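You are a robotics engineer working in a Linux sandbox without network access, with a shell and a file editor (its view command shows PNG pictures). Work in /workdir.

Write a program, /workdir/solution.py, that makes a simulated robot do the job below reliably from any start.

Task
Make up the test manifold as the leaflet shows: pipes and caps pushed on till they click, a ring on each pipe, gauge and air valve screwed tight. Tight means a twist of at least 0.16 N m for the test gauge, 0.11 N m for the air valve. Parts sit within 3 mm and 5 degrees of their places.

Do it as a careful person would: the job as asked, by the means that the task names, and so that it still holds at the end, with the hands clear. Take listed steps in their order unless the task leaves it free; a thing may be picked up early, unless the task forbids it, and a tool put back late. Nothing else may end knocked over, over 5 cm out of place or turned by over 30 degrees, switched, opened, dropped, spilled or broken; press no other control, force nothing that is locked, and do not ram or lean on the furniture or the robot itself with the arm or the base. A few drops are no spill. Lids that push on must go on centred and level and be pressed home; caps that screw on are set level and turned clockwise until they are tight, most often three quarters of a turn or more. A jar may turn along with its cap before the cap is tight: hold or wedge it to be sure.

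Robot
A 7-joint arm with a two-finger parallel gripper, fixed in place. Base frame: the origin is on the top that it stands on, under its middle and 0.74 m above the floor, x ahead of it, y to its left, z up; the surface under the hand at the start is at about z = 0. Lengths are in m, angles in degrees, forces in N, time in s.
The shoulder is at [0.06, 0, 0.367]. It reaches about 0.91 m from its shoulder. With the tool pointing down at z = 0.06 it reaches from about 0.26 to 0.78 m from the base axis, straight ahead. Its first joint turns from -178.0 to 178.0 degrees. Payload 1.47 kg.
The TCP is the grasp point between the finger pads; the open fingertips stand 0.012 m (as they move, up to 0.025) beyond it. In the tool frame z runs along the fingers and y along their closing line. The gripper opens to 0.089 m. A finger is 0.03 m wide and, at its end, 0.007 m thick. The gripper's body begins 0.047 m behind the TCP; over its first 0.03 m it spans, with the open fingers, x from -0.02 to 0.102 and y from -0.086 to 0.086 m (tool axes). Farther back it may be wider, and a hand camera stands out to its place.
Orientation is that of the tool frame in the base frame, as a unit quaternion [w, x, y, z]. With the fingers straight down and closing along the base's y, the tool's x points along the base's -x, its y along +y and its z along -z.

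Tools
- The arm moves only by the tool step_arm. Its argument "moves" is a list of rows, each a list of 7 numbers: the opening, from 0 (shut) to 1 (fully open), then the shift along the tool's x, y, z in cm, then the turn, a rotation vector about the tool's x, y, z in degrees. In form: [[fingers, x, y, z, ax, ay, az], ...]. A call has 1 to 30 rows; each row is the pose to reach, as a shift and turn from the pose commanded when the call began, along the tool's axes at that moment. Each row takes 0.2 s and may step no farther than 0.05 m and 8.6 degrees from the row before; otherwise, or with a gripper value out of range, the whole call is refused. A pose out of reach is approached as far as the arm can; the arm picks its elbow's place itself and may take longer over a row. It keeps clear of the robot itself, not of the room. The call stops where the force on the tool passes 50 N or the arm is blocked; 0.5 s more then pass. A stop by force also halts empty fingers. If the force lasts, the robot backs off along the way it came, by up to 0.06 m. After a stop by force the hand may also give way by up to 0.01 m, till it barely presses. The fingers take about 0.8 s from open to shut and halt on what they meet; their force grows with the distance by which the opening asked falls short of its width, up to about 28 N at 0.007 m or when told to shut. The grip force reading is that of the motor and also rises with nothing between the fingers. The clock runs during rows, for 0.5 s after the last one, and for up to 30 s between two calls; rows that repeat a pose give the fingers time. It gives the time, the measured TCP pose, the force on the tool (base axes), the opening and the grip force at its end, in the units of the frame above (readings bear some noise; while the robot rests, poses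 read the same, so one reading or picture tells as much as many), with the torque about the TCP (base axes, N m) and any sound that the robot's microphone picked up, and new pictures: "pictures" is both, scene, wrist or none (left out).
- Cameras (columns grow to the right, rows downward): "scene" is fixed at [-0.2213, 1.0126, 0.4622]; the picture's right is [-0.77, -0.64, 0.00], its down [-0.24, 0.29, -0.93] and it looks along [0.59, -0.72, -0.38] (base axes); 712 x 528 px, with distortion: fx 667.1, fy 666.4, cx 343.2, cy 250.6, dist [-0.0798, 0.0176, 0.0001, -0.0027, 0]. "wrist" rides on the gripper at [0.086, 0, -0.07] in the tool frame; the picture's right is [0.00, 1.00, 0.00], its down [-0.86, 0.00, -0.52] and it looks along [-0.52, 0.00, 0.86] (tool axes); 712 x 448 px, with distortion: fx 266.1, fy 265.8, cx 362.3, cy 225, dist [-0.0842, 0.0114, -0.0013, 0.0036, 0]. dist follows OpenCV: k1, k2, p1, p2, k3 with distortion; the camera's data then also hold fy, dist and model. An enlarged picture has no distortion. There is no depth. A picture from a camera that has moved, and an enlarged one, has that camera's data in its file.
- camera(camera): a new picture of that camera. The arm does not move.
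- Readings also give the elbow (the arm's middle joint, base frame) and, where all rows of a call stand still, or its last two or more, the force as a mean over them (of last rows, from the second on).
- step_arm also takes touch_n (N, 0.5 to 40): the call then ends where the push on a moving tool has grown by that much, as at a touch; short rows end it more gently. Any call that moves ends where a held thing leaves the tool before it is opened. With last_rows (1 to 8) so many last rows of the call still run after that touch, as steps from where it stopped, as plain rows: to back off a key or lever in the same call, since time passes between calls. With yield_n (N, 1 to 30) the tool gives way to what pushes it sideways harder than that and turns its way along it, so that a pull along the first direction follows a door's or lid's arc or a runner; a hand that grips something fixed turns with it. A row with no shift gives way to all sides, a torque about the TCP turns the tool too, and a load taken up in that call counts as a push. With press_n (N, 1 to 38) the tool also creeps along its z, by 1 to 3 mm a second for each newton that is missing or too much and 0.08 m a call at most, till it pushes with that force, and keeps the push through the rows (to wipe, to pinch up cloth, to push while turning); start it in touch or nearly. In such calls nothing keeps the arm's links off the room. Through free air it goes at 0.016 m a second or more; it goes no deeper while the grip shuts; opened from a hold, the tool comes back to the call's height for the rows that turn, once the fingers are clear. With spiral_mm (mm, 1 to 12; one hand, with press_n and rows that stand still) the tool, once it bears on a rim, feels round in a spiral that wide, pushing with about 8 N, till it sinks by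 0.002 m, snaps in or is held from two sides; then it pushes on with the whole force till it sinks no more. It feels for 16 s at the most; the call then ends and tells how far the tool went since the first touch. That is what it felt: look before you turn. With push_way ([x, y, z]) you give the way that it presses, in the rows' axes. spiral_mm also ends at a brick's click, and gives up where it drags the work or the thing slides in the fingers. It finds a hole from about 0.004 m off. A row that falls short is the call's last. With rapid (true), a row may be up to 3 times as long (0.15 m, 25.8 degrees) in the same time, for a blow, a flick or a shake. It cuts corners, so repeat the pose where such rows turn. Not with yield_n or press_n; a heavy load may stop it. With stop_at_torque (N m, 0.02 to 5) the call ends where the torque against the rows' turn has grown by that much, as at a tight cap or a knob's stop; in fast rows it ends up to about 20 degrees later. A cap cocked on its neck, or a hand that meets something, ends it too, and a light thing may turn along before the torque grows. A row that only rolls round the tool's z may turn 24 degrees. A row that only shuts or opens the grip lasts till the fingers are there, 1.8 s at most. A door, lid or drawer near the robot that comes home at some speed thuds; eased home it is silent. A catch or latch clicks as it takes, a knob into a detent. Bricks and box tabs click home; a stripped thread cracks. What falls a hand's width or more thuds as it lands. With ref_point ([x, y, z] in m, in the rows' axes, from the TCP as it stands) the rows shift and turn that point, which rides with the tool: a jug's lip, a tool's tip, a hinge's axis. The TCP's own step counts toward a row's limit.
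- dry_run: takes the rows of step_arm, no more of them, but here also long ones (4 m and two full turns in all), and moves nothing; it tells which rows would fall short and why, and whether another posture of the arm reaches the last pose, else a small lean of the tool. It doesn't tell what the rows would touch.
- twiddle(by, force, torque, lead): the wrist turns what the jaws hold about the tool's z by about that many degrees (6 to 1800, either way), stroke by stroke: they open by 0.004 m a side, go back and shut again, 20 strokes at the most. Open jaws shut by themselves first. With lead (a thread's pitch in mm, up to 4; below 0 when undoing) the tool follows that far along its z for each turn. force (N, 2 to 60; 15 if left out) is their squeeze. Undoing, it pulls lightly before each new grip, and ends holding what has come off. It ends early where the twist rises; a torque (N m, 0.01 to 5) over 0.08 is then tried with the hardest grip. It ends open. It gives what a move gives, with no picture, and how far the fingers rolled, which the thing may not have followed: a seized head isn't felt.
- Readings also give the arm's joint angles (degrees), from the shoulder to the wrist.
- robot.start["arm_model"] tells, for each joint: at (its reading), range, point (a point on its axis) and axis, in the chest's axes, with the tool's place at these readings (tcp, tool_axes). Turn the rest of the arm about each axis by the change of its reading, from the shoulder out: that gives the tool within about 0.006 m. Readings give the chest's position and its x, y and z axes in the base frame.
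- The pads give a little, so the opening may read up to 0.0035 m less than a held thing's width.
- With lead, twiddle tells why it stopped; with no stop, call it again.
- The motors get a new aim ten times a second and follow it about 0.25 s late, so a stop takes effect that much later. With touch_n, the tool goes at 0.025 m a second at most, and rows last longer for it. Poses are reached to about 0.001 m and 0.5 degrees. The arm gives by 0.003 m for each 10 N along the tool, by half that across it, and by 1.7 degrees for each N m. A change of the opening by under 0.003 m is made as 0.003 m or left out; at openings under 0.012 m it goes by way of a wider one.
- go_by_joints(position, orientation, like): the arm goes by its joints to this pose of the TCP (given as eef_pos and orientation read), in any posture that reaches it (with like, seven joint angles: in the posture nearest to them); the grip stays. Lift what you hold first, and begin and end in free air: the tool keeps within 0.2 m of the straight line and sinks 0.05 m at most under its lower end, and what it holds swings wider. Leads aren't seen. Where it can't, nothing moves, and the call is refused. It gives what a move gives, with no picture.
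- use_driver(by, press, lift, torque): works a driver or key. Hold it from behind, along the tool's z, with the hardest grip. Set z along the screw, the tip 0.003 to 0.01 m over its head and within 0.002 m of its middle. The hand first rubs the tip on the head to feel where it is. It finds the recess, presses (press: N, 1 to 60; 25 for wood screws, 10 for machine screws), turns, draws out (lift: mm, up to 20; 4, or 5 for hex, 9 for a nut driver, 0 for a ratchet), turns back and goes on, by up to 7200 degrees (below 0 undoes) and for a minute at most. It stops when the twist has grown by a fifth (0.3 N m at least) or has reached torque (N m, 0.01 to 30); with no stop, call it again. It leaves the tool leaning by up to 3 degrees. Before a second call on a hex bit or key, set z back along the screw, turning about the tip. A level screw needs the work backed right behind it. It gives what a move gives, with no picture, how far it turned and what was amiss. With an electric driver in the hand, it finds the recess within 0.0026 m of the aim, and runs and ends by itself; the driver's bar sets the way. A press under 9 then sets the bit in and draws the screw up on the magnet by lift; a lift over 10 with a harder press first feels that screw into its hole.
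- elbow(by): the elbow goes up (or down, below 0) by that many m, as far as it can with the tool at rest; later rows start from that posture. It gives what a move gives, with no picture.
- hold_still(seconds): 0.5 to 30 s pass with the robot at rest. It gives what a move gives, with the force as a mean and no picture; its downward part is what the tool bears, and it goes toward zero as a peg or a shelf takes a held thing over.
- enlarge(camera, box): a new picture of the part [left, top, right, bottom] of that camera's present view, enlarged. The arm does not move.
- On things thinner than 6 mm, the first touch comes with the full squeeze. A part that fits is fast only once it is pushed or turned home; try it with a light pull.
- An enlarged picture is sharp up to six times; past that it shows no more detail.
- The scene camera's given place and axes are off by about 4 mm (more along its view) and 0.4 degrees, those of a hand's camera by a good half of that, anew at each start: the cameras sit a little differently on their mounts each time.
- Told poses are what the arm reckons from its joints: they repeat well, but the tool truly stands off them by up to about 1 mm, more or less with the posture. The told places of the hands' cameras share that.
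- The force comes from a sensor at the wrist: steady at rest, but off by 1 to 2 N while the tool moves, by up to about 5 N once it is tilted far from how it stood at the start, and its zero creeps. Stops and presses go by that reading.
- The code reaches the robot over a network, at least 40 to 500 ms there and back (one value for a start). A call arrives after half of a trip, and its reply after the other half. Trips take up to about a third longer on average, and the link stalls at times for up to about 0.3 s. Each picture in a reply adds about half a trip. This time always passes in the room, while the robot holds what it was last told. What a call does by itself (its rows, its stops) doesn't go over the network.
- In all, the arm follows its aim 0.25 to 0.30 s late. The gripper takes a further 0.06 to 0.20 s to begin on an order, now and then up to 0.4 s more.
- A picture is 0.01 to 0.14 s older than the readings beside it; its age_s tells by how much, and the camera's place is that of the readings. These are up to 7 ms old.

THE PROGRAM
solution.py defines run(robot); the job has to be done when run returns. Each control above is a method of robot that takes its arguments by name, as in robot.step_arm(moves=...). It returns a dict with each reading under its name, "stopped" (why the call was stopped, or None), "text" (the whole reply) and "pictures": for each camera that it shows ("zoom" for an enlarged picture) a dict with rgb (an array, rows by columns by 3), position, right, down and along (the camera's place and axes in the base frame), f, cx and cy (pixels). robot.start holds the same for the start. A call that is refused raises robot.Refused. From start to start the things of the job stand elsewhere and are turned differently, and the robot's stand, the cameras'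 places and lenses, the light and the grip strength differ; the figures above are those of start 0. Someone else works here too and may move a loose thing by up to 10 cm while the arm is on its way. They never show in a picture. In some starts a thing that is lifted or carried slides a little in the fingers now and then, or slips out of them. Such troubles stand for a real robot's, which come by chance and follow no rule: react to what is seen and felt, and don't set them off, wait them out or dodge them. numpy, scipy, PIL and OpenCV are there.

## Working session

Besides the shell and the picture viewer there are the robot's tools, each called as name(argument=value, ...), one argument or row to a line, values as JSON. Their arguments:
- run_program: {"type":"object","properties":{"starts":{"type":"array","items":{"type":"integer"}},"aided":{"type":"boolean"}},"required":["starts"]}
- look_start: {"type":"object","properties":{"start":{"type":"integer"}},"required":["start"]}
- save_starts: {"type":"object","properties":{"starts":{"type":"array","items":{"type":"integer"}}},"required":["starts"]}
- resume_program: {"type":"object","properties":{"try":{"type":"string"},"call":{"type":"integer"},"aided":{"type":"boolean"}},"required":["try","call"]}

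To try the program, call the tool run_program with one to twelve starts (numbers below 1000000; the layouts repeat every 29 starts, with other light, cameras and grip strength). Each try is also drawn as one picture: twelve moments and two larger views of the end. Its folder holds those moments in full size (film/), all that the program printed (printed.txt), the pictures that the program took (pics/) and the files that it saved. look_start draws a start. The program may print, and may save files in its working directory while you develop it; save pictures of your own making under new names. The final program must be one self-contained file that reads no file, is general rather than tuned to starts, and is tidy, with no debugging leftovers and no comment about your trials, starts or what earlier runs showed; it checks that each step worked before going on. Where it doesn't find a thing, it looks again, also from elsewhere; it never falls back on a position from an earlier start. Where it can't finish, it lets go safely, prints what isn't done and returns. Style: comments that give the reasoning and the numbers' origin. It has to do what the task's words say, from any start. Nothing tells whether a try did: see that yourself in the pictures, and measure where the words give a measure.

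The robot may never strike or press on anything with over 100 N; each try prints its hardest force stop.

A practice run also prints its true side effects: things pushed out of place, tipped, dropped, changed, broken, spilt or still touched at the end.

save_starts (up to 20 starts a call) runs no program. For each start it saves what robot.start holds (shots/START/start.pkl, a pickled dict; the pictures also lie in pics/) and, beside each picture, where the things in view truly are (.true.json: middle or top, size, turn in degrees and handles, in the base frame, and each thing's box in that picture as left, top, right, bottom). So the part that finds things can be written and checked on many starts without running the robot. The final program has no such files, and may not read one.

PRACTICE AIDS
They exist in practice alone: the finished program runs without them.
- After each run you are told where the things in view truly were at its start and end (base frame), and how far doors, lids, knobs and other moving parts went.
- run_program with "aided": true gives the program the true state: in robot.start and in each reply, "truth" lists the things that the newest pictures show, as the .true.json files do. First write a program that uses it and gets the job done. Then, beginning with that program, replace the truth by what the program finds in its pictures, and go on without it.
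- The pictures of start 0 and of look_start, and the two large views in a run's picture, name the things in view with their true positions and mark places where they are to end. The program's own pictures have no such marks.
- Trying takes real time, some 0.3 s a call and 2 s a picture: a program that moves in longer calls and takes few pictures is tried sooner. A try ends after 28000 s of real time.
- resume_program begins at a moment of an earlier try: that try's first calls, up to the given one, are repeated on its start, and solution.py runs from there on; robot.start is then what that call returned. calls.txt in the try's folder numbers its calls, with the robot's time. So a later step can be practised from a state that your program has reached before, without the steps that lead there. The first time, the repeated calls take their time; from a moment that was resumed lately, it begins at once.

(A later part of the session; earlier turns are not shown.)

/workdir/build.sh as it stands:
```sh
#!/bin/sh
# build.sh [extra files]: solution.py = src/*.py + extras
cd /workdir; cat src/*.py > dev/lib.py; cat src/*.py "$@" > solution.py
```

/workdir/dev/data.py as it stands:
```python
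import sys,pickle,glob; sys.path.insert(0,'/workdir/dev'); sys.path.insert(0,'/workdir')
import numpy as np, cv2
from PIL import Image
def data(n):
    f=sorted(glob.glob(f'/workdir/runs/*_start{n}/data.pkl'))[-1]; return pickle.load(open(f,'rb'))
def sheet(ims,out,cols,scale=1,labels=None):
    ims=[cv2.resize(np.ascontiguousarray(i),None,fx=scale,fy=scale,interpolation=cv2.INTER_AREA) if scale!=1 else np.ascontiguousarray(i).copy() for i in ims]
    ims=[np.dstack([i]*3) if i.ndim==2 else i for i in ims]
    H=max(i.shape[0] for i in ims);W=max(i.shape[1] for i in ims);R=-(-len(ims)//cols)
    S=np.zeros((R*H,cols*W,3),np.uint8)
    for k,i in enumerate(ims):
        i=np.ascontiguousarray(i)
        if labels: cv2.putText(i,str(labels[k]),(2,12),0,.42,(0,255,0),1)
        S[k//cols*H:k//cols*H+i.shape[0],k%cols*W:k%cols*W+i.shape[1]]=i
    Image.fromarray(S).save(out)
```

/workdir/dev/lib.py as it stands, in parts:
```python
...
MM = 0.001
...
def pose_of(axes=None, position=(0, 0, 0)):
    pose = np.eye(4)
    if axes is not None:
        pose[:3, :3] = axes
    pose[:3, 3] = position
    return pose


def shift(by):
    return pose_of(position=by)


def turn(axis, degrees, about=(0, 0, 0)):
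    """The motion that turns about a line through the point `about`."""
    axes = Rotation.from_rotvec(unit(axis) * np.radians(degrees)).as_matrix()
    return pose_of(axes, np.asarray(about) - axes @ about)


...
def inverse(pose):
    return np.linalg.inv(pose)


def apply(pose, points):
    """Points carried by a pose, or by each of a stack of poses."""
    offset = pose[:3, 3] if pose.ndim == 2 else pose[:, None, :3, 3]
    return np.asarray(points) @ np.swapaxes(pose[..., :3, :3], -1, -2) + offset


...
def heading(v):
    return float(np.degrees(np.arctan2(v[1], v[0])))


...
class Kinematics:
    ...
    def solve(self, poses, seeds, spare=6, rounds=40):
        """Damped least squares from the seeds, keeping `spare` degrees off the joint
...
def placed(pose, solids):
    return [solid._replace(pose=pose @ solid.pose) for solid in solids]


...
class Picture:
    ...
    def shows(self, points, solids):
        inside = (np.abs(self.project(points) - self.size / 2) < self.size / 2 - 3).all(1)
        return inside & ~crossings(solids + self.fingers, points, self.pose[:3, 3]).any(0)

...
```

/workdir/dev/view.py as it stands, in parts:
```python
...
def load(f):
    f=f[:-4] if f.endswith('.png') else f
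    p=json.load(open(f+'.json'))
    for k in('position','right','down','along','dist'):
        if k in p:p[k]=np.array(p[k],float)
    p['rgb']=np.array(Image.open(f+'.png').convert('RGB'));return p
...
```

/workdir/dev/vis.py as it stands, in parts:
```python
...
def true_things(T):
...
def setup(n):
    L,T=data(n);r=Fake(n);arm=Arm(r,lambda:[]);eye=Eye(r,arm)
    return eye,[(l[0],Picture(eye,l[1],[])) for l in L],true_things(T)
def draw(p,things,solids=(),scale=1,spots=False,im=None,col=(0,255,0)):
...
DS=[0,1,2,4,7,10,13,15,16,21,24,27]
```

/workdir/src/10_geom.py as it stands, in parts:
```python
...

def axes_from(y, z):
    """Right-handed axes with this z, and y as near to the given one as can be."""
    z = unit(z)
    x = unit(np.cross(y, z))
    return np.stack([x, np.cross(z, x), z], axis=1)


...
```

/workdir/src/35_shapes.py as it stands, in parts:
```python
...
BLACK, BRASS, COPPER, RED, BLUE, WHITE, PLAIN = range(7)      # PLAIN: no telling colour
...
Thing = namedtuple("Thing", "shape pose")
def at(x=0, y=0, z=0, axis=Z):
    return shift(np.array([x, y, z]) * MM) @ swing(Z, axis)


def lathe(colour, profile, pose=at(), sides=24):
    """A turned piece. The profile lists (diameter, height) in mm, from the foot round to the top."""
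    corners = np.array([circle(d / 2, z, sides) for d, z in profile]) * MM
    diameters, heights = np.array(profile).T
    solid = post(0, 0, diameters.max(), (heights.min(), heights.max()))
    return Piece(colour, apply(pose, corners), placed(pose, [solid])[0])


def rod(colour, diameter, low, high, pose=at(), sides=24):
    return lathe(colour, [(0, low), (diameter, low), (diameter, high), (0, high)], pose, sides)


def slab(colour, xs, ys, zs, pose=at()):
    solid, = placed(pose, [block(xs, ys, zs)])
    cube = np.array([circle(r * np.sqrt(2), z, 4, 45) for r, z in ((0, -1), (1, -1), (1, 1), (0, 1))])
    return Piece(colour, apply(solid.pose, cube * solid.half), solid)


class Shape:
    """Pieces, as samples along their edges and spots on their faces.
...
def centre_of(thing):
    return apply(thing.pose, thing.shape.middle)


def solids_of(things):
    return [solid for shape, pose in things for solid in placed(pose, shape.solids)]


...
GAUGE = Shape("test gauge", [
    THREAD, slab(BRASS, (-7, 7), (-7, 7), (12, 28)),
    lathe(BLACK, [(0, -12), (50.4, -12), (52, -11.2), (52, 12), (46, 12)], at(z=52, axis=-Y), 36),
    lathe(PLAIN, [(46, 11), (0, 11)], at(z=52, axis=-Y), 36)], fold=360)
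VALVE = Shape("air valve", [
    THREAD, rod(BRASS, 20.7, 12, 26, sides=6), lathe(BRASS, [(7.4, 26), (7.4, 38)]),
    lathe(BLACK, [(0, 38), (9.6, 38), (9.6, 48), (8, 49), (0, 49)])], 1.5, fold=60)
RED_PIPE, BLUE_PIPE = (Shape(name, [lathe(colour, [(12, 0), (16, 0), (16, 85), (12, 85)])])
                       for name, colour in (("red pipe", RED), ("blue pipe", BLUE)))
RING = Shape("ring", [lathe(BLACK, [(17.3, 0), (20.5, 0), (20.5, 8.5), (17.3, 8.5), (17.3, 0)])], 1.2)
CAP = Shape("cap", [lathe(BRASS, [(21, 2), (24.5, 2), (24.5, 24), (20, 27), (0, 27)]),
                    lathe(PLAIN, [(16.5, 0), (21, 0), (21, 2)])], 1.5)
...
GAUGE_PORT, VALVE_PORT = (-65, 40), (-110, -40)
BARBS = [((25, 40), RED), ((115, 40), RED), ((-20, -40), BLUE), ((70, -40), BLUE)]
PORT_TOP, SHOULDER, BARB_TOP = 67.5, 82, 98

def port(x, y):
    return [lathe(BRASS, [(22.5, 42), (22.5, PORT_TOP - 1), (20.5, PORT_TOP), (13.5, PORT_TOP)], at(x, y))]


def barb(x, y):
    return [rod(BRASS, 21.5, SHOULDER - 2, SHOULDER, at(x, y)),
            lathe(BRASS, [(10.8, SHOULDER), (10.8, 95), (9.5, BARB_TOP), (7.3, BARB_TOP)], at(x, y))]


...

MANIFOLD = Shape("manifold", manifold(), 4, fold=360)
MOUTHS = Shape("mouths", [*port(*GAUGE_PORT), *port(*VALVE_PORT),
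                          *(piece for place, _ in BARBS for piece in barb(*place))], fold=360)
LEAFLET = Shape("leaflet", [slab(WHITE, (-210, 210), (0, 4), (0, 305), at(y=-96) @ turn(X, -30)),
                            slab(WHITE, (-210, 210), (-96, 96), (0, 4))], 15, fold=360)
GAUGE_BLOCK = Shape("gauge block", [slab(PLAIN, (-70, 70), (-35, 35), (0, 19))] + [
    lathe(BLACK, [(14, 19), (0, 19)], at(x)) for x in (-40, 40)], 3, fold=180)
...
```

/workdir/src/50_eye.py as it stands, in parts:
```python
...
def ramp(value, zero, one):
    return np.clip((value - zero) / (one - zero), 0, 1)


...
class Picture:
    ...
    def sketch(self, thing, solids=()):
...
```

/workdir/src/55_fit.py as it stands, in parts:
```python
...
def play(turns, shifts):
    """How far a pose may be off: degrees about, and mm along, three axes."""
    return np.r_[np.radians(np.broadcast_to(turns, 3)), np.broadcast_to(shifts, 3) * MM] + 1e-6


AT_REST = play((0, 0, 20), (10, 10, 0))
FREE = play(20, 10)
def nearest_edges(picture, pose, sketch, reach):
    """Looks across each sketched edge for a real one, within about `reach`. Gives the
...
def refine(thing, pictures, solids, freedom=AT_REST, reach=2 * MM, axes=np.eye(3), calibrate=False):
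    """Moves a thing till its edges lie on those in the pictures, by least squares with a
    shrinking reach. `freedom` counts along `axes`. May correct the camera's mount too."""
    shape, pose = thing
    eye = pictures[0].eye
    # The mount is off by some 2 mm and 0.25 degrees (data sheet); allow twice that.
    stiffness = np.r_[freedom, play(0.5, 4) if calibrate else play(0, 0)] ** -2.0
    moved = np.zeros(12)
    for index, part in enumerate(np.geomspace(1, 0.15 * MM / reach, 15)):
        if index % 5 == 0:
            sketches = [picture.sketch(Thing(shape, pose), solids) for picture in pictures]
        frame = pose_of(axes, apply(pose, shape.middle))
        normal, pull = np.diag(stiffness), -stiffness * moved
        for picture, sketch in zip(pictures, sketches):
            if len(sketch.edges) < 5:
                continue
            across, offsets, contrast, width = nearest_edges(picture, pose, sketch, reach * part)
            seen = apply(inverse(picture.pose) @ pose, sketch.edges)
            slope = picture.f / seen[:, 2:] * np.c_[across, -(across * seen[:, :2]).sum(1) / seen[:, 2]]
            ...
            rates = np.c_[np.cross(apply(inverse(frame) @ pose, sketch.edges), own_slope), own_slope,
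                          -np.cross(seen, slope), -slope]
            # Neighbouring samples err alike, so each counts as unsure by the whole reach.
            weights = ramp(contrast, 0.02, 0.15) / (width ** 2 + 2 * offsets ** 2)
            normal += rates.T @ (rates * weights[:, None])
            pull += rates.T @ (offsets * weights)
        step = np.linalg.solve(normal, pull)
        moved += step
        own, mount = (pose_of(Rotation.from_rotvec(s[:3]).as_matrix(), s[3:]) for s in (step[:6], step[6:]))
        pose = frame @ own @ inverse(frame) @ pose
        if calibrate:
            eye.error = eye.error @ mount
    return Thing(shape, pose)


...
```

View /workdir/tmp/m.png

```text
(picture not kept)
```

```bash
cd /workdir
cat > dev/dims.py <<'EOF'
from vis import *
def tw(s): return pose_of(Rotation.from_rotvec(s[:3]).as_matrix(),s[3:])
def estimate(build,th,cases,freedom,calibrate,reaches=(1,.6,.35,.25),prior=1.5):
    """cases: list of [pose,pics,solids]; Schur-eliminates pose and camera."""
    names=list(th)
    for reach in reaches:
        S=build(**th);D=[]
        for k in names:
            for e in(1e-4,-1e-4):
                S2=build(**{**th,k:th[k]+e})
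                if len(S2.edge_points)==len(S.edge_points): D.append((S2.edge_points-S.edge_points)/e);break
            else: raise Exception(k)
        D=np.array(D);key={(p.tobytes(),w.tobytes()):i for i,(p,w) in enumerate(zip(S.edge_points,S.edge_ways))}
        N=np.eye(len(names))/prior**2;g=np.zeros(len(names));res=[]
        for c in cases:
            pose=c[0]=refine(Thing(S,c[0]),c[1],c[2],freedom,reach*MM,calibrate=calibrate).pose
            A=np.zeros((12+len(names),)*2);A[:12,:12]=np.diag(np.r_[freedom,play(.5,4) if calibrate else play(0,0)]**-2.);b=np.zeros(len(A))
            for p in c[1]:
                sk=p.sketch(Thing(S,pose),c[2])
                if len(sk.edges)<5: continue
                idx=[key[(a.tobytes(),w.tobytes())] for a,w in zip(sk.edges,sk.ways)]
                across,off,con,width=nearest_edges(p,pose,sk,reach*MM*.6)
                seen=apply(inverse(p.pose)@pose,sk.edges)
                sl=p.f/seen[:,2:]*np.c_[across,-(across*seen[:,:2]).sum(1)/seen[:,2]];ow=sl@p.pose[:3,:3].T
                J=np.c_[np.cross(apply(pose,sk.edges)-apply(pose,S.middle),ow),ow,-np.cross(seen,sl),-sl,(D[:,idx]*(ow@pose[:3,:3])).sum(2).T]
                w=ramp(con,.02,.15)/(width**2+2*off**2)
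                A+=J.T@(J*w[:,None]);b+=J.T@(off*w);res+=list(off[con>.1])
            K=A[12:,:12]@np.linalg.inv(A[:12,:12]);N+=A[12:,12:]-K@A[:12,12:];g+=b[12:]-K@b[:12]
        d=np.linalg.solve(N,g)
        th={k:th[k]+x for k,x in zip(names,d)}
        print(round(float(np.sqrt(np.mean(np.square(res)))),3),{k:round(float(v),2) for k,v in th.items()})
    return th
EOF
cat > tmp/t5.py <<'EOF'
import sys; sys.path.insert(0,'dev')
from dims import *
CAL=pickle.load(open('tmp/cal.pkl','rb'));cases=[]
for n in DS:
    eye,P,TH=setup(n);eye.error,b=CAL[n]
    b=shift(b[:3,3]*[1,1,0])@turn(Z,heading(b[:3,0]))
    cases.append([b,[p for tag,p in P if tag[0]=='board'],solids_of([t for t in TH if t.shape is not MANIFOLD])+placed(b,[s for s in MANIFOLD.solids if s.radius==0 or s.radius>.014])])
def build(pd,pz1,pd2,pz,pi,sd,bd,bz1,td,tz,ti):
    return Shape('m',[lathe(BRASS,[(pd,42.1),(pd,pz1),(pd2,pz),(pi,pz)],at(*p)) for p in(GAUGE_PORT,VALVE_PORT)]+[q for p,_ in BARBS for q in(lathe(BRASS,[(sd,82),(0,82)],at(*p)),lathe(BRASS,[(bd,82),(bd,bz1),(td,tz),(ti,tz)],at(*p)))])
th=estimate(build,dict(pd=22.5,pz1=67.7,pd2=20.5,pz=68.7,pi=13.5,sd=21.5,bd=10.8,bz1=95.1,td=9.5,tz=98,ti=7.3),cases,play((0,0,5),(10,10,0)),True,(1.5,1,.6,.35,.25,.25))
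pickle.dump({n:(c[1][0].eye.error,c[0]) for n,c in zip(DS,cases)},open('tmp/cal.pkl','wb'))
for c in cases: c[2]=[]
def build2(hd,hz,n0,n1,nd,c1,c2,c3,c4,cd,e1,e2,bt,ux):
    P=[slab(PLAIN,(-170,170),(-80,80),(0,bt)),lathe(PLAIN,[(11,-30),(11,30)],at(ux,0,hz,Y)),*port(*GAUGE_PORT),*port(*VALVE_PORT)]
    for y,cl in((40,(c1,c2)),(-40,(c3,c4))):
        h=at(0,y,hz,X);P+=[lathe(COPPER,[(hd,n1),(hd,e1),(20,e2)],h),rod(BRASS,nd,n0,n1,h@turn(Z,30),6)]+[lathe(BLACK,[(cd,x-5),(cd,x+5)],h) for x in cl]
    for p,_ in BARBS: P+=barb(*p)
    return Shape('m',P,4)
estimate(build2,dict(hd=28.5,hz=38,n0=-139.1,n1=-125,nd=34.1,c1=-88,c2=139,c3=-65,c4=120,cd=32,e1=146.1,e2=153,bt=19,ux=-152),cases[::2],play(0,0),False,(3,2,1,.5),5)
EOF
time python3 tmp/t5.py
```

```text
1.029 {'pd': 22.36, 'pz1': 68.58, 'pd2': 21.13, 'pz': 69.16, 'pi': 13.46, 'sd': 21.61, 'bd': 10.98, 'bz1': 93.22, 'td': 8.34, 'tz': 98.68, 'ti': 7.35}
0.758 {'pd': 22.29, 'pz1': 69.07, 'pd2': 21.5, 'pz': 69.48, 'pi': 13.46, 'sd': 21.66, 'bd': 11.16, 'bz1': 92.91, 'td': 7.73, 'tz': 99.03, 'ti': 7.34}
0.664 {'pd': 22.24, 'pz1': 69.39, 'pd2': 21.72, 'pz': 69.67, 'pi': 13.46, 'sd': 21.69, 'bd': 11.26, 'bz1': 92.73, 'td': 7.47, 'tz': 99.23, 'ti': 7.33}
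0.635 {'pd': 22.2, 'pz1': 69.59, 'pd2': 21.85, 'pz': 69.77, 'pi': 13.46, 'sd': 21.71, 'bd': 11.3, 'bz1': 92.66, 'td': 7.37, 'tz': 99.34, 'ti': 7.33}
0.624 {'pd': 22.17, 'pz1': 69.71, 'pd2': 21.93, 'pz': 69.82, 'pi': 13.46, 'sd': 21.72, 'bd': 11.32, 'bz1': 92.64, 'td': 7.33, 'tz': 99.4, 'ti': 7.33}
0.649 {'pd': 22.15, 'pz1': 69.78, 'pd2': 21.99, 'pz': 69.85, 'pi': 13.46, 'sd': 21.73, 'bd': 11.33, 'bz1': 92.61, 'td': 7.32, 'tz': 99.47, 'ti': 7.33}
1.456 {'hd': 28.07, 'hz': 38.17, 'n0': -140.55, 'n1': -125.71, 'nd': 33.82, 'c1': -87.86, 'c2': 139.74, 'c3': -64.86, 'c4': 120.05, 'cd': 31.34, 'e1': 146.36, 'e2': 152.01, 'bt': 18.54, 'ux': -152.21}
1.107 {'hd': 27.98, 'hz': 38.25, 'n0': -141.04, 'n1': -125.91, 'nd': 33.83, 'c1': -87.84, 'c2': 139.92, 'c3': -64.82, 'c4': 120.04, 'cd': 31.14, 'e1': 146.31, 'e2': 151.86, 'bt': 18.42, 'ux': -152.43}
0.905 {'hd': 27.97, 'hz': 38.29, 'n0': -141.15, 'n1': -125.99, 'nd': 33.9, 'c1': -87.84, 'c2': 139.99, 'c3': -64.8, 'c4': 120.04, 'cd': 31.06, 'e1': 146.25, 'e2': 151.8, 'bt': 18.34, 'ux': -152.63}
0.903 {'hd': 27.95, 'hz': 38.3, 'n0': -141.18, 'n1': -126.05, 'nd': 33.96, 'c1': -87.84, 'c2': 140.02, 'c3': -64.8, 'c4': 120.04, 'cd': 31.01, 'e1': 146.22, 'e2': 151.78, 'bt': 18.31, 'ux': -152.79}
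real	0m52.559s
user	0m54.522s
sys	0m0.461s
```

```bash
cd /workdir && python3 - <<'EOF'
s=open('tmp/t5.py').read()
s=s[:s.index('def build(')]+'''
def build(pd,pz,pi,sd,bd,bz1,td,tz,ti):
    return Shape('m',[lathe(BRASS,[(pd,42.9),(pd,pz),(pi,pz)],at(*p)) for p in(GAUGE_PORT,VALVE_PORT)]+[q for p,_ in BARBS for q in(lathe(BRASS,[(sd,82),(0,82)],at(*p)),lathe(BRASS,[(bd,82),(bd,bz1),(td,tz),(ti,tz)],at(*p)))])
th=estimate(build,dict(pd=22.1,pz=69.9,pi=13.5,sd=21.8,bd=11.2,bz1=95.1,td=9.6,tz=99.5,ti=7.3),cases,play((0,0,5),(10,10,0)),True,(.3,.2,.2))
pickle.dump({n:(c[1][0].eye.error,c[0]) for n,c in zip(DS,cases)},open('tmp/cal.pkl','wb'))
for n,c in zip(DS,cases):
    b0=[t for t in true_things(data(n)[1]) if t.shape is MANIFOLD][0]
    f=lambda M:(Rotation.from_matrix(M[:3,:3]).as_rotvec(degrees=True).round(2),(M[:3,3]*1000).round(1))
    b=refine(Thing(build(**th),c[0]),c[1],c[2],play((1,1,5),(10,10,3)),.5*MM,calibrate=True)
    print(n,*f(inverse(b0.pose)@c[0]),*f(inverse(b0.pose)@b.pose))
'''
open('tmp/t5.py','w').write(s)
EOF
time python3 tmp/t5.py
```

```text
0.829 {'pd': 22.1, 'pz': 69.89, 'pi': 13.48, 'sd': 21.77, 'bd': 11.25, 'bz1': 94.08, 'td': 8.69, 'tz': 99.45, 'ti': 7.31}
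0.727 {'pd': 22.1, 'pz': 69.88, 'pi': 13.47, 'sd': 21.76, 'bd': 11.29, 'bz1': 93.66, 'td': 7.9, 'tz': 99.46, 'ti': 7.32}
0.635 {'pd': 22.1, 'pz': 69.87, 'pi': 13.46, 'sd': 21.75, 'bd': 11.32, 'bz1': 93.24, 'td': 7.54, 'tz': 99.48, 'ti': 7.33}
0 [ 0.   -0.   -1.36] [-0.4 -0.1  0. ] [ 0.09 -0.01 -1.51] [-0.4  0.   1.2]
1 [-0.    0.    1.28] [-0.3 -0.9 -0. ] [-0.07  0.02  1.38] [-0.3 -1.  -0.2]
2 [ 0.   -0.    0.17] [-0.5 -0.1  0. ] [ 0.02 -0.01  0.19] [-0.5 -0.1  0.2]
4 [ 0.    0.   -0.06] [-1.  1. -0.] [ 0.09  0.02 -0.04] [-1.1  1.1 -0.4]
7 [-0.    0.   -0.88] [-0.6 -0.1  0. ] [-0.02  0.02 -0.98] [-0.7 -0.1  0. ]
10 [0.   0.   1.77] [-0.5 -0.6  0. ] [0.05 0.06 2.01] [-0.6 -0.5  0.2]
13 [-0.    0.    0.77] [ 0.4 -0.8 -0. ] [-0.11 -0.01  0.84] [ 0.4 -0.9 -1.2]
15 [-0.    0.   -1.42] [-1.4  0.5  0. ] [-0.05  0.05 -1.08] [-1.5  0.5  1.1]
16 [ 0.    0.   -0.41] [ 0.2 -1.   0. ] [ 0.07  0.01 -0.43] [ 0.1 -0.9  0.4]
21 [ 0.   -0.   -0.14] [ 0.  -1.3 -0. ] [ 0.   -0.04 -0.15] [ 0.1 -1.2 -0.1]
24 [-0.    0.    0.68] [-1.4 -0.5 -0. ] [0.02 0.03 0.77] [-1.4 -0.5 -0.1]
27 [ 0.   -0.   -0.61] [-0.4  0.8  0. ] [ 0.06 -0.08 -0.67] [-0.3  0.9  0.7]
real	0m23.155s
user	0m22.699s
sys	0m0.362s
```

```bash
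cd /workdir && python3 - <<'EOF'
s=open('src/35_shapes.py').read()
a=s.index('PORT_TOP, SHOULDER');b=s.index('MANIFOLD = Shape')
s=s[:a]+'''PORT_TOP, SHOULDER, BARB_TOP = 70, 82, 99.6


def port(x, y):
    return [lathe(BRASS, [(22, 42), (22, PORT_TOP), (13.5, PORT_TOP)], at(x, y))]


def barb(x, y):
    return [rod(BRASS, 21.8, SHOULDER - 2, SHOULDER, at(x, y)),
            lathe(BRASS, [(11.3, SHOULDER), (11.3, 95), (9.5, BARB_TOP), (7.3, BARB_TOP)], at(x, y))]


def manifold():
    pieces = [slab(PLAIN, (-170, 170), (-80, 80), (0, 18)),
              lathe(PLAIN, [(11, -45), (11, 45)], at(-153, 0, 38, Y)),
              *port(*GAUGE_PORT), *port(*VALVE_PORT)]
    for y, clips in ((40, (-88, 140)), (-40, (-65, 120))):
        header = at(0, y, 38, X)
        pieces += [lathe(COPPER, [(28, -126), (28, 146), (20, 152), (0, 154)], header),
                   rod(BRASS, 34, -141, -126, header @ turn(Z, 30), 6)]
        for x in clips:
            pieces += [lathe(BLACK, [(31, x - 5), (31, x + 5)], header),
                       slab(BLACK, (x - 5, x + 5), (y - 24, y + 24), (18, 25))]
    for (x, y), colour in BARBS:
        pieces += [*barb(x, y), rod(BRASS, 20, 54, 76, at(x, y), 6),
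                   slab(colour, (x - 4, x + 4), (y - 20, y - 15), (52, 78))]
    return pieces


'''+s[b:]
open('src/35_shapes.py','w').write(s)
s=open('src/10_geom.py').read()
s=s.replace('''def axes_from''','''def motion(twist):
    """The motion given by a rotation vector (rad) and a shift."""
    return pose_of(Rotation.from_rotvec(twist[:3]).as_matrix(), twist[3:])


def axes_from''')
open('src/10_geom.py','w').write(s)
s=open('src/55_fit.py').read()
s=s.replace('''    moved = np.zeros(12)
''','''    moved = np.zeros(12)
    if calibrate:
        moved[6:] = np.r_[Rotation.from_matrix(eye.error[:3, :3]).as_rotvec(), eye.error[:3, 3]]
''').replace('''        own, mount = (pose_of(Rotation.from_rotvec(s[:3]).as_matrix(), s[3:]) for s in (step[:6], step[6:]))
        pose = frame @ own @ inverse(frame) @ pose
        if calibrate:
            eye.error = eye.error @ mount
''','''        pose = frame @ motion(step[:6]) @ inverse(frame) @ pose
        if calibrate:
            eye.error = motion(moved[6:])
''').replace("play(0.5, 4)","play(0.25, 2.5)").replace("some 2 mm and 0.25 degrees (data sheet); allow twice that.","some 0.25 degrees and 2.5 mm (data sheet).")
open('src/55_fit.py','w').write(s)
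EOF
./build.sh; cat > tmp/t6.py <<'EOF'
import sys; sys.path.insert(0,'dev')
from dims import *
CAL={};C={k:[] for k in NAMES.values()}
f=lambda M:(Rotation.from_matrix(M[:3,:3]).as_rotvec(degrees=True).round(2),(M[:3,3]*1000).round(1))
for n in DS:
    eye,P,TH=setup(n)
    b0=[t for t in TH if t.shape is MANIFOLD][0]
    pics=[p for tag,p in P if tag[0] in('board','survey') and p.shows(centre_of(b0)[None],[])[0]]
    others=solids_of([t for t in TH if t is not b0])
    b=refine(b0,pics,others,play((0,0,5),(10,10,0)),4*MM,calibrate=True)
    print(n,len(pics),*f(inverse(b0.pose)@b.pose),'cam',*f(eye.error))
    e=eye.error
    m=refine(Thing(MOUTHS,b.pose),pics,others+solids_of([b]),play((0,0,5),(10,10,.1)),.6*MM,calibrate=True)
    print('    ',*f(inverse(b0.pose)@m.pose),'cam',*f(eye.error))
    eye.error=e
    CAL[n]=(eye.error,b.pose)
    for t in TH:
        pics=[p for tag,p in P if NAMES.get(tag[0]) is t.shape and np.linalg.norm(centre_of(t)-tag[2])<.005]
        if t.shape in(LEAFLET,GAUGE_BLOCK): pics=[p for tag,p in P if tag[0] in('board','survey') and p.shows(centre_of(t)[None],[])[0]]
        if len(pics)>=2 or (pics and t.shape is LEAFLET): C[t.shape].append([t.pose,pics,solids_of([o for o in TH if o is not t]),t.pose])
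pickle.dump(CAL,open('tmp/cal.pkl','wb'))
FR=play((0,0,20),(10,10,1))
def rep(sh):
    d=np.array([np.r_[f(inverse(c[3])@c[0])] for c in C[sh]]);print(sh.name,len(d),np.median(d,0).round(2),d.std(0).round(2))
estimate(lambda td,sq,dd,ch,dz,h:Shape('g',[lathe(BRASS,[(0,0),(td-1.2,0),(td,1),(td,12)]),slab(BRASS,(-sq,sq),(-sq,sq),(12,28)),lathe(BLACK,[(0,-h),(dd-2*ch,-h),(dd,-h+ch),(dd,h),(46,h)],at(z=dz,axis=-Y),36)]),dict(td=12.4,sq=6.95,dd=52,ch=.8,dz=52,h=12),C[GAUGE],FR,False,(2,.5,.3));rep(GAUGE)
estimate(lambda td,hd,h0,h1,nd,c0,cd,c1:Shape('v',[lathe(BRASS,[(0,0),(td-1.2,0),(td,1),(td,h0)]),rod(BRASS,hd,h0,h1,sides=6),lathe(BRASS,[(nd,h1),(nd,c0)]),lathe(BLACK,[(0,c0),(cd,c0),(cd,c1-1),(8,c1),(0,c1)])],1.5),dict(td=12.4,hd=20.7,h0=12,h1=26,nd=7.4,c0=38.1,cd=9.6,c1=49),C[VALVE],FREE,False,(2,.5,.3));rep(VALVE)
estimate(lambda i,o,h:Shape('r',[lathe(BLACK,[(i,0),(o,0),(o,h),(i,h),(i,0)])],1.2),dict(i=17.3,o=20.5,h=8.5),C[RING],play(0,(10,10,1)),False,(1,.3,.2));rep(RING)
estimate(lambda o,z0,z1,t,h:Shape('c',[lathe(BRASS,[(21,z0),(o,z0),(o,z1),(t,h),(0,h)])],1.5),dict(o=24.5,z0=2,z1=24,t=20,h=27),C[CAP],play(0,(10,10,0)),False,(2,.5,.3));rep(CAP)
estimate(lambda i,o,h:Shape('p',[lathe(RED,[(i,0),(o,0),(o,h),(i,h)])]),dict(i=12.1,o=16,h=85),C[RED_PIPE],play(0,(10,10,0)),False,(1,.3,.2));rep(RED_PIPE)
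estimate(lambda d,x,h:Shape('b',[slab(PLAIN,(-70,70),(-35,35),(0,h))]+[lathe(BLACK,[(d,h),(0,h)],at(q)) for q in(-x,x)],3),dict(d=14,x=40,h=19),C[GAUGE_BLOCK],AT_REST,False,(3,2,1),5);rep(GAUGE_BLOCK)
ims=[]
for sh in(CAP,VALVE,GAUGE):
  for c in C[sh][1:4]:
    t=refine(Thing(sh,c[0]),c[1],c[2],FR,1*MM);ims.append(draw(c[1][1],[t],scale=2)[200:700,470:950])
for c in C[LEAFLET][:3]: ims.append(cv2.resize(draw(c[1][0],[Thing(LEAFLET,c[0])],scale=2,col=(255,0,255)),(480,303),interpolation=cv2.INTER_NEAREST))
sheet(ims[:9],'tmp/m.png',3)
sheet([draw(c[1][0],[Thing(LEAFLET,c[0])],scale=1.01,col=(255,0,255)) for c in C[LEAFLET][:4]],'tmp/m2.png',2)
EOF
time python3 tmp/t6.py
```

```text
0 5 [ 0.   -0.   -0.02] [-0.4 -0.1  0. ] cam [0.05 0.1  0.14] [-0.6  0.4 -1.7]
     [ 0.   -0.   -0.08] [-0.4 -0.1 -0. ] cam [0.02 0.05 0.13] [-0.3  0.2 -1.7]
1 6 [ 0.   -0.    0.07] [-0.3 -0.9 -0. ] cam [0.2  0.07 0.11] [0.1 0.6 1.9]
     [ 0.   -0.   -0.03] [-0.3 -0.9 -0. ] cam [ 0.17 -0.01  0.12] [0.5 0.4 1.8]
2 7 [ 0.   -0.    0.04] [-0.6 -0.1  0. ] cam [ 0.12  0.18 -0.08] [0.  1.2 3.3]
     [ 0.   -0.    0.01] [-0.5 -0.1  0. ] cam [ 0.01  0.2  -0.07] [-0.1  0.8  3.2]
4 6 [0.   0.   0.01] [-1.   1.1  0. ] cam [-0.1   0.17  0.02] [-2.9  0.6 -5.4]
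     [ 0.   -0.   -0.08] [-1.  1. -0.] cam [-0.18  0.15  0.05] [-2.9  0.3 -5.3]
7 7 [ 0.   -0.    0.03] [-0.6 -0.   0. ] cam [ 0.25 -0.12 -0.27] [ 1.2 -0.4 -5.3]
     [ 0.   -0.    0.02] [-0.6 -0.1 -0. ] cam [ 0.21 -0.12 -0.29] [ 1.2 -0.6 -5.4]
10 6 [0.   0.   0.05] [-0.6 -0.5  0. ] cam [0.06 0.13 0.02] [1.3 1.2 4.2]
     [ 0.    0.   -0.02] [-0.5 -0.5  0. ] cam [-0.02  0.1   0.02] [1.4 0.9 4.3]
13 7 [-0.   -0.   -0.02] [ 0.3 -0.8  0. ] cam [-0.05 -0.04  0.17] [ 0.2  0.8 -3.4]
     [-0.   -0.   -0.03] [ 0.3 -0.8  0. ] cam [-0.1  -0.02  0.16] [ 0.2  0.6 -3.5]
15 7 [0.   0.   0.16] [-1.6  0.3  0. ] cam [ 0.36  0.3  -0.07] [1.9 0.9 0.3]
     [0.   0.   0.12] [-1.5  0.4 -0. ] cam [ 0.26  0.29 -0.05] [1.9 0.4 0.3]
16 7 [0.   0.   0.01] [ 0.1 -0.9  0. ] cam [0.24 0.24 0.16] [1.3 2.6 1.5]
     [ 0. -0. -0.] [ 0.1 -1.   0. ] cam [0.13 0.25 0.14] [1.3 2.1 1.4]
21 6 [ 0.   -0.    0.09] [ 0.  -1.2  0. ] cam [-0.22 -0.09  0.04] [-1.6  1.   0.8]
     [ 0.   -0.   -0.05] [ 0.  -1.2  0. ] cam [-0.26 -0.2   0.05] [-1.1  0.9  0.8]
24 6 [-0.   0.   0.2] [-1.3 -0.6 -0. ] cam [0.04 0.13 0.15] [ 0.6  2.1 -4.2]
     [-0.   -0.    0.14] [-1.4 -0.5 -0.1] cam [-0.    0.09  0.12] [ 0.7  1.8 -4.1]
27 7 [ 0.   -0.   -0.02] [-0.4  0.9  0. ] cam [-0.06  0.1   0.27] [-1.7  1.4 -1.2]
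     [ 0.   -0.   -0.04] [-0.4  0.8 -0. ] cam [-0.13  0.1   0.27] [-1.8  1.1 -1.3]
2.158 {'td': 12.14, 'sq': 6.78, 'dd': 51.65, 'ch': 0.3, 'dz': 51.67, 'h': 11.83}
0.947 {'td': 12.26, 'sq': 6.77, 'dd': 51.7, 'ch': 0.23, 'dz': 51.62, 'h': 11.74}
0.919 {'td': 12.35, 'sq': 6.76, 'dd': 51.73, 'ch': 0.15, 'dz': 51.58, 'h': 11.67}
test gauge 12 [0.   0.   0.   0.45 0.05 0.65] [0.   0.38 0.25 0.69 0.53 0.76]
1.939 {'td': 11.96, 'hd': 20.58, 'h0': 11.88, 'h1': 25.57, 'nd': 6.73, 'c0': 37.92, 'cd': 9.48, 'c1': 48.81}
0.945 {'td': 11.97, 'hd': 20.67, 'h0': 11.86, 'h1': 25.58, 'nd': 6.85, 'c0': 37.87, 'cd': 9.57, 'c1': 48.76}
0.928 {'td': 11.99, 'hd': 20.72, 'h0': 11.83, 'h1': 25.59, 'nd': 6.94, 'c0': 37.83, 'cd': 9.62, 'c1': 48.72}
air valve 11 [ 0.77 -0.34  0.07 -0.1   1.3   0.9 ] [1.06 0.46 0.35 0.82 0.86 1.03]
0.941 {'i': 17.39, 'o': 20.35, 'h': 8.28}
0.681 {'i': 17.42, 'o': 20.38, 'h': 8.29}
0.677 {'i': 17.44, 'o': 20.4, 'h': 8.3}
ring 8 [ 0.    0.    0.    0.3  -0.55  0.85] [0.   0.   0.   0.88 0.92 0.88]
2.631 {'o': 24.14, 'z0': 2.25, 'z1': 23.0, 't': 20.64, 'h': 27.01}
0.916 {'o': 24.32, 'z0': 2.74, 'z1': 22.92, 't': 20.5, 'h': 27.12}
0.837 {'o': 24.44, 'z0': 3.15, 'z1': 22.92, 't': 20.41, 'h': 27.2}
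cap 9 [ 0.   0.   0.  -0.4  0.2  0. ] [0.   0.   0.   0.93 0.72 0.  ]
1.341 {'i': 12.03, 'o': 15.81, 'h': 84.86}
0.653 {'i': 11.99, 'o': 15.8, 'h': 84.73}
0.628 {'i': 11.98, 'o': 15.81, 'h': 84.63}
red pipe 12 [ 0.   0.   0.  -0.1 -0.1  0. ] [0.   0.   0.   0.56 0.77 0.  ]
1.218 {'d': 13.45, 'x': 40.08, 'h': 18.66}
1.0 {'d': 13.03, 'x': 40.23, 'h': 18.55}
1.003 {'d': 12.58, 'x': 40.47, 'h': 18.51}
gauge block 11 [ 0.    0.    0.03 -0.3   0.2   0.  ] [0.   0.   0.07 0.43 0.75 0.  ]
real	0m56.341s
user	0m54.552s
sys	0m0.944s
```

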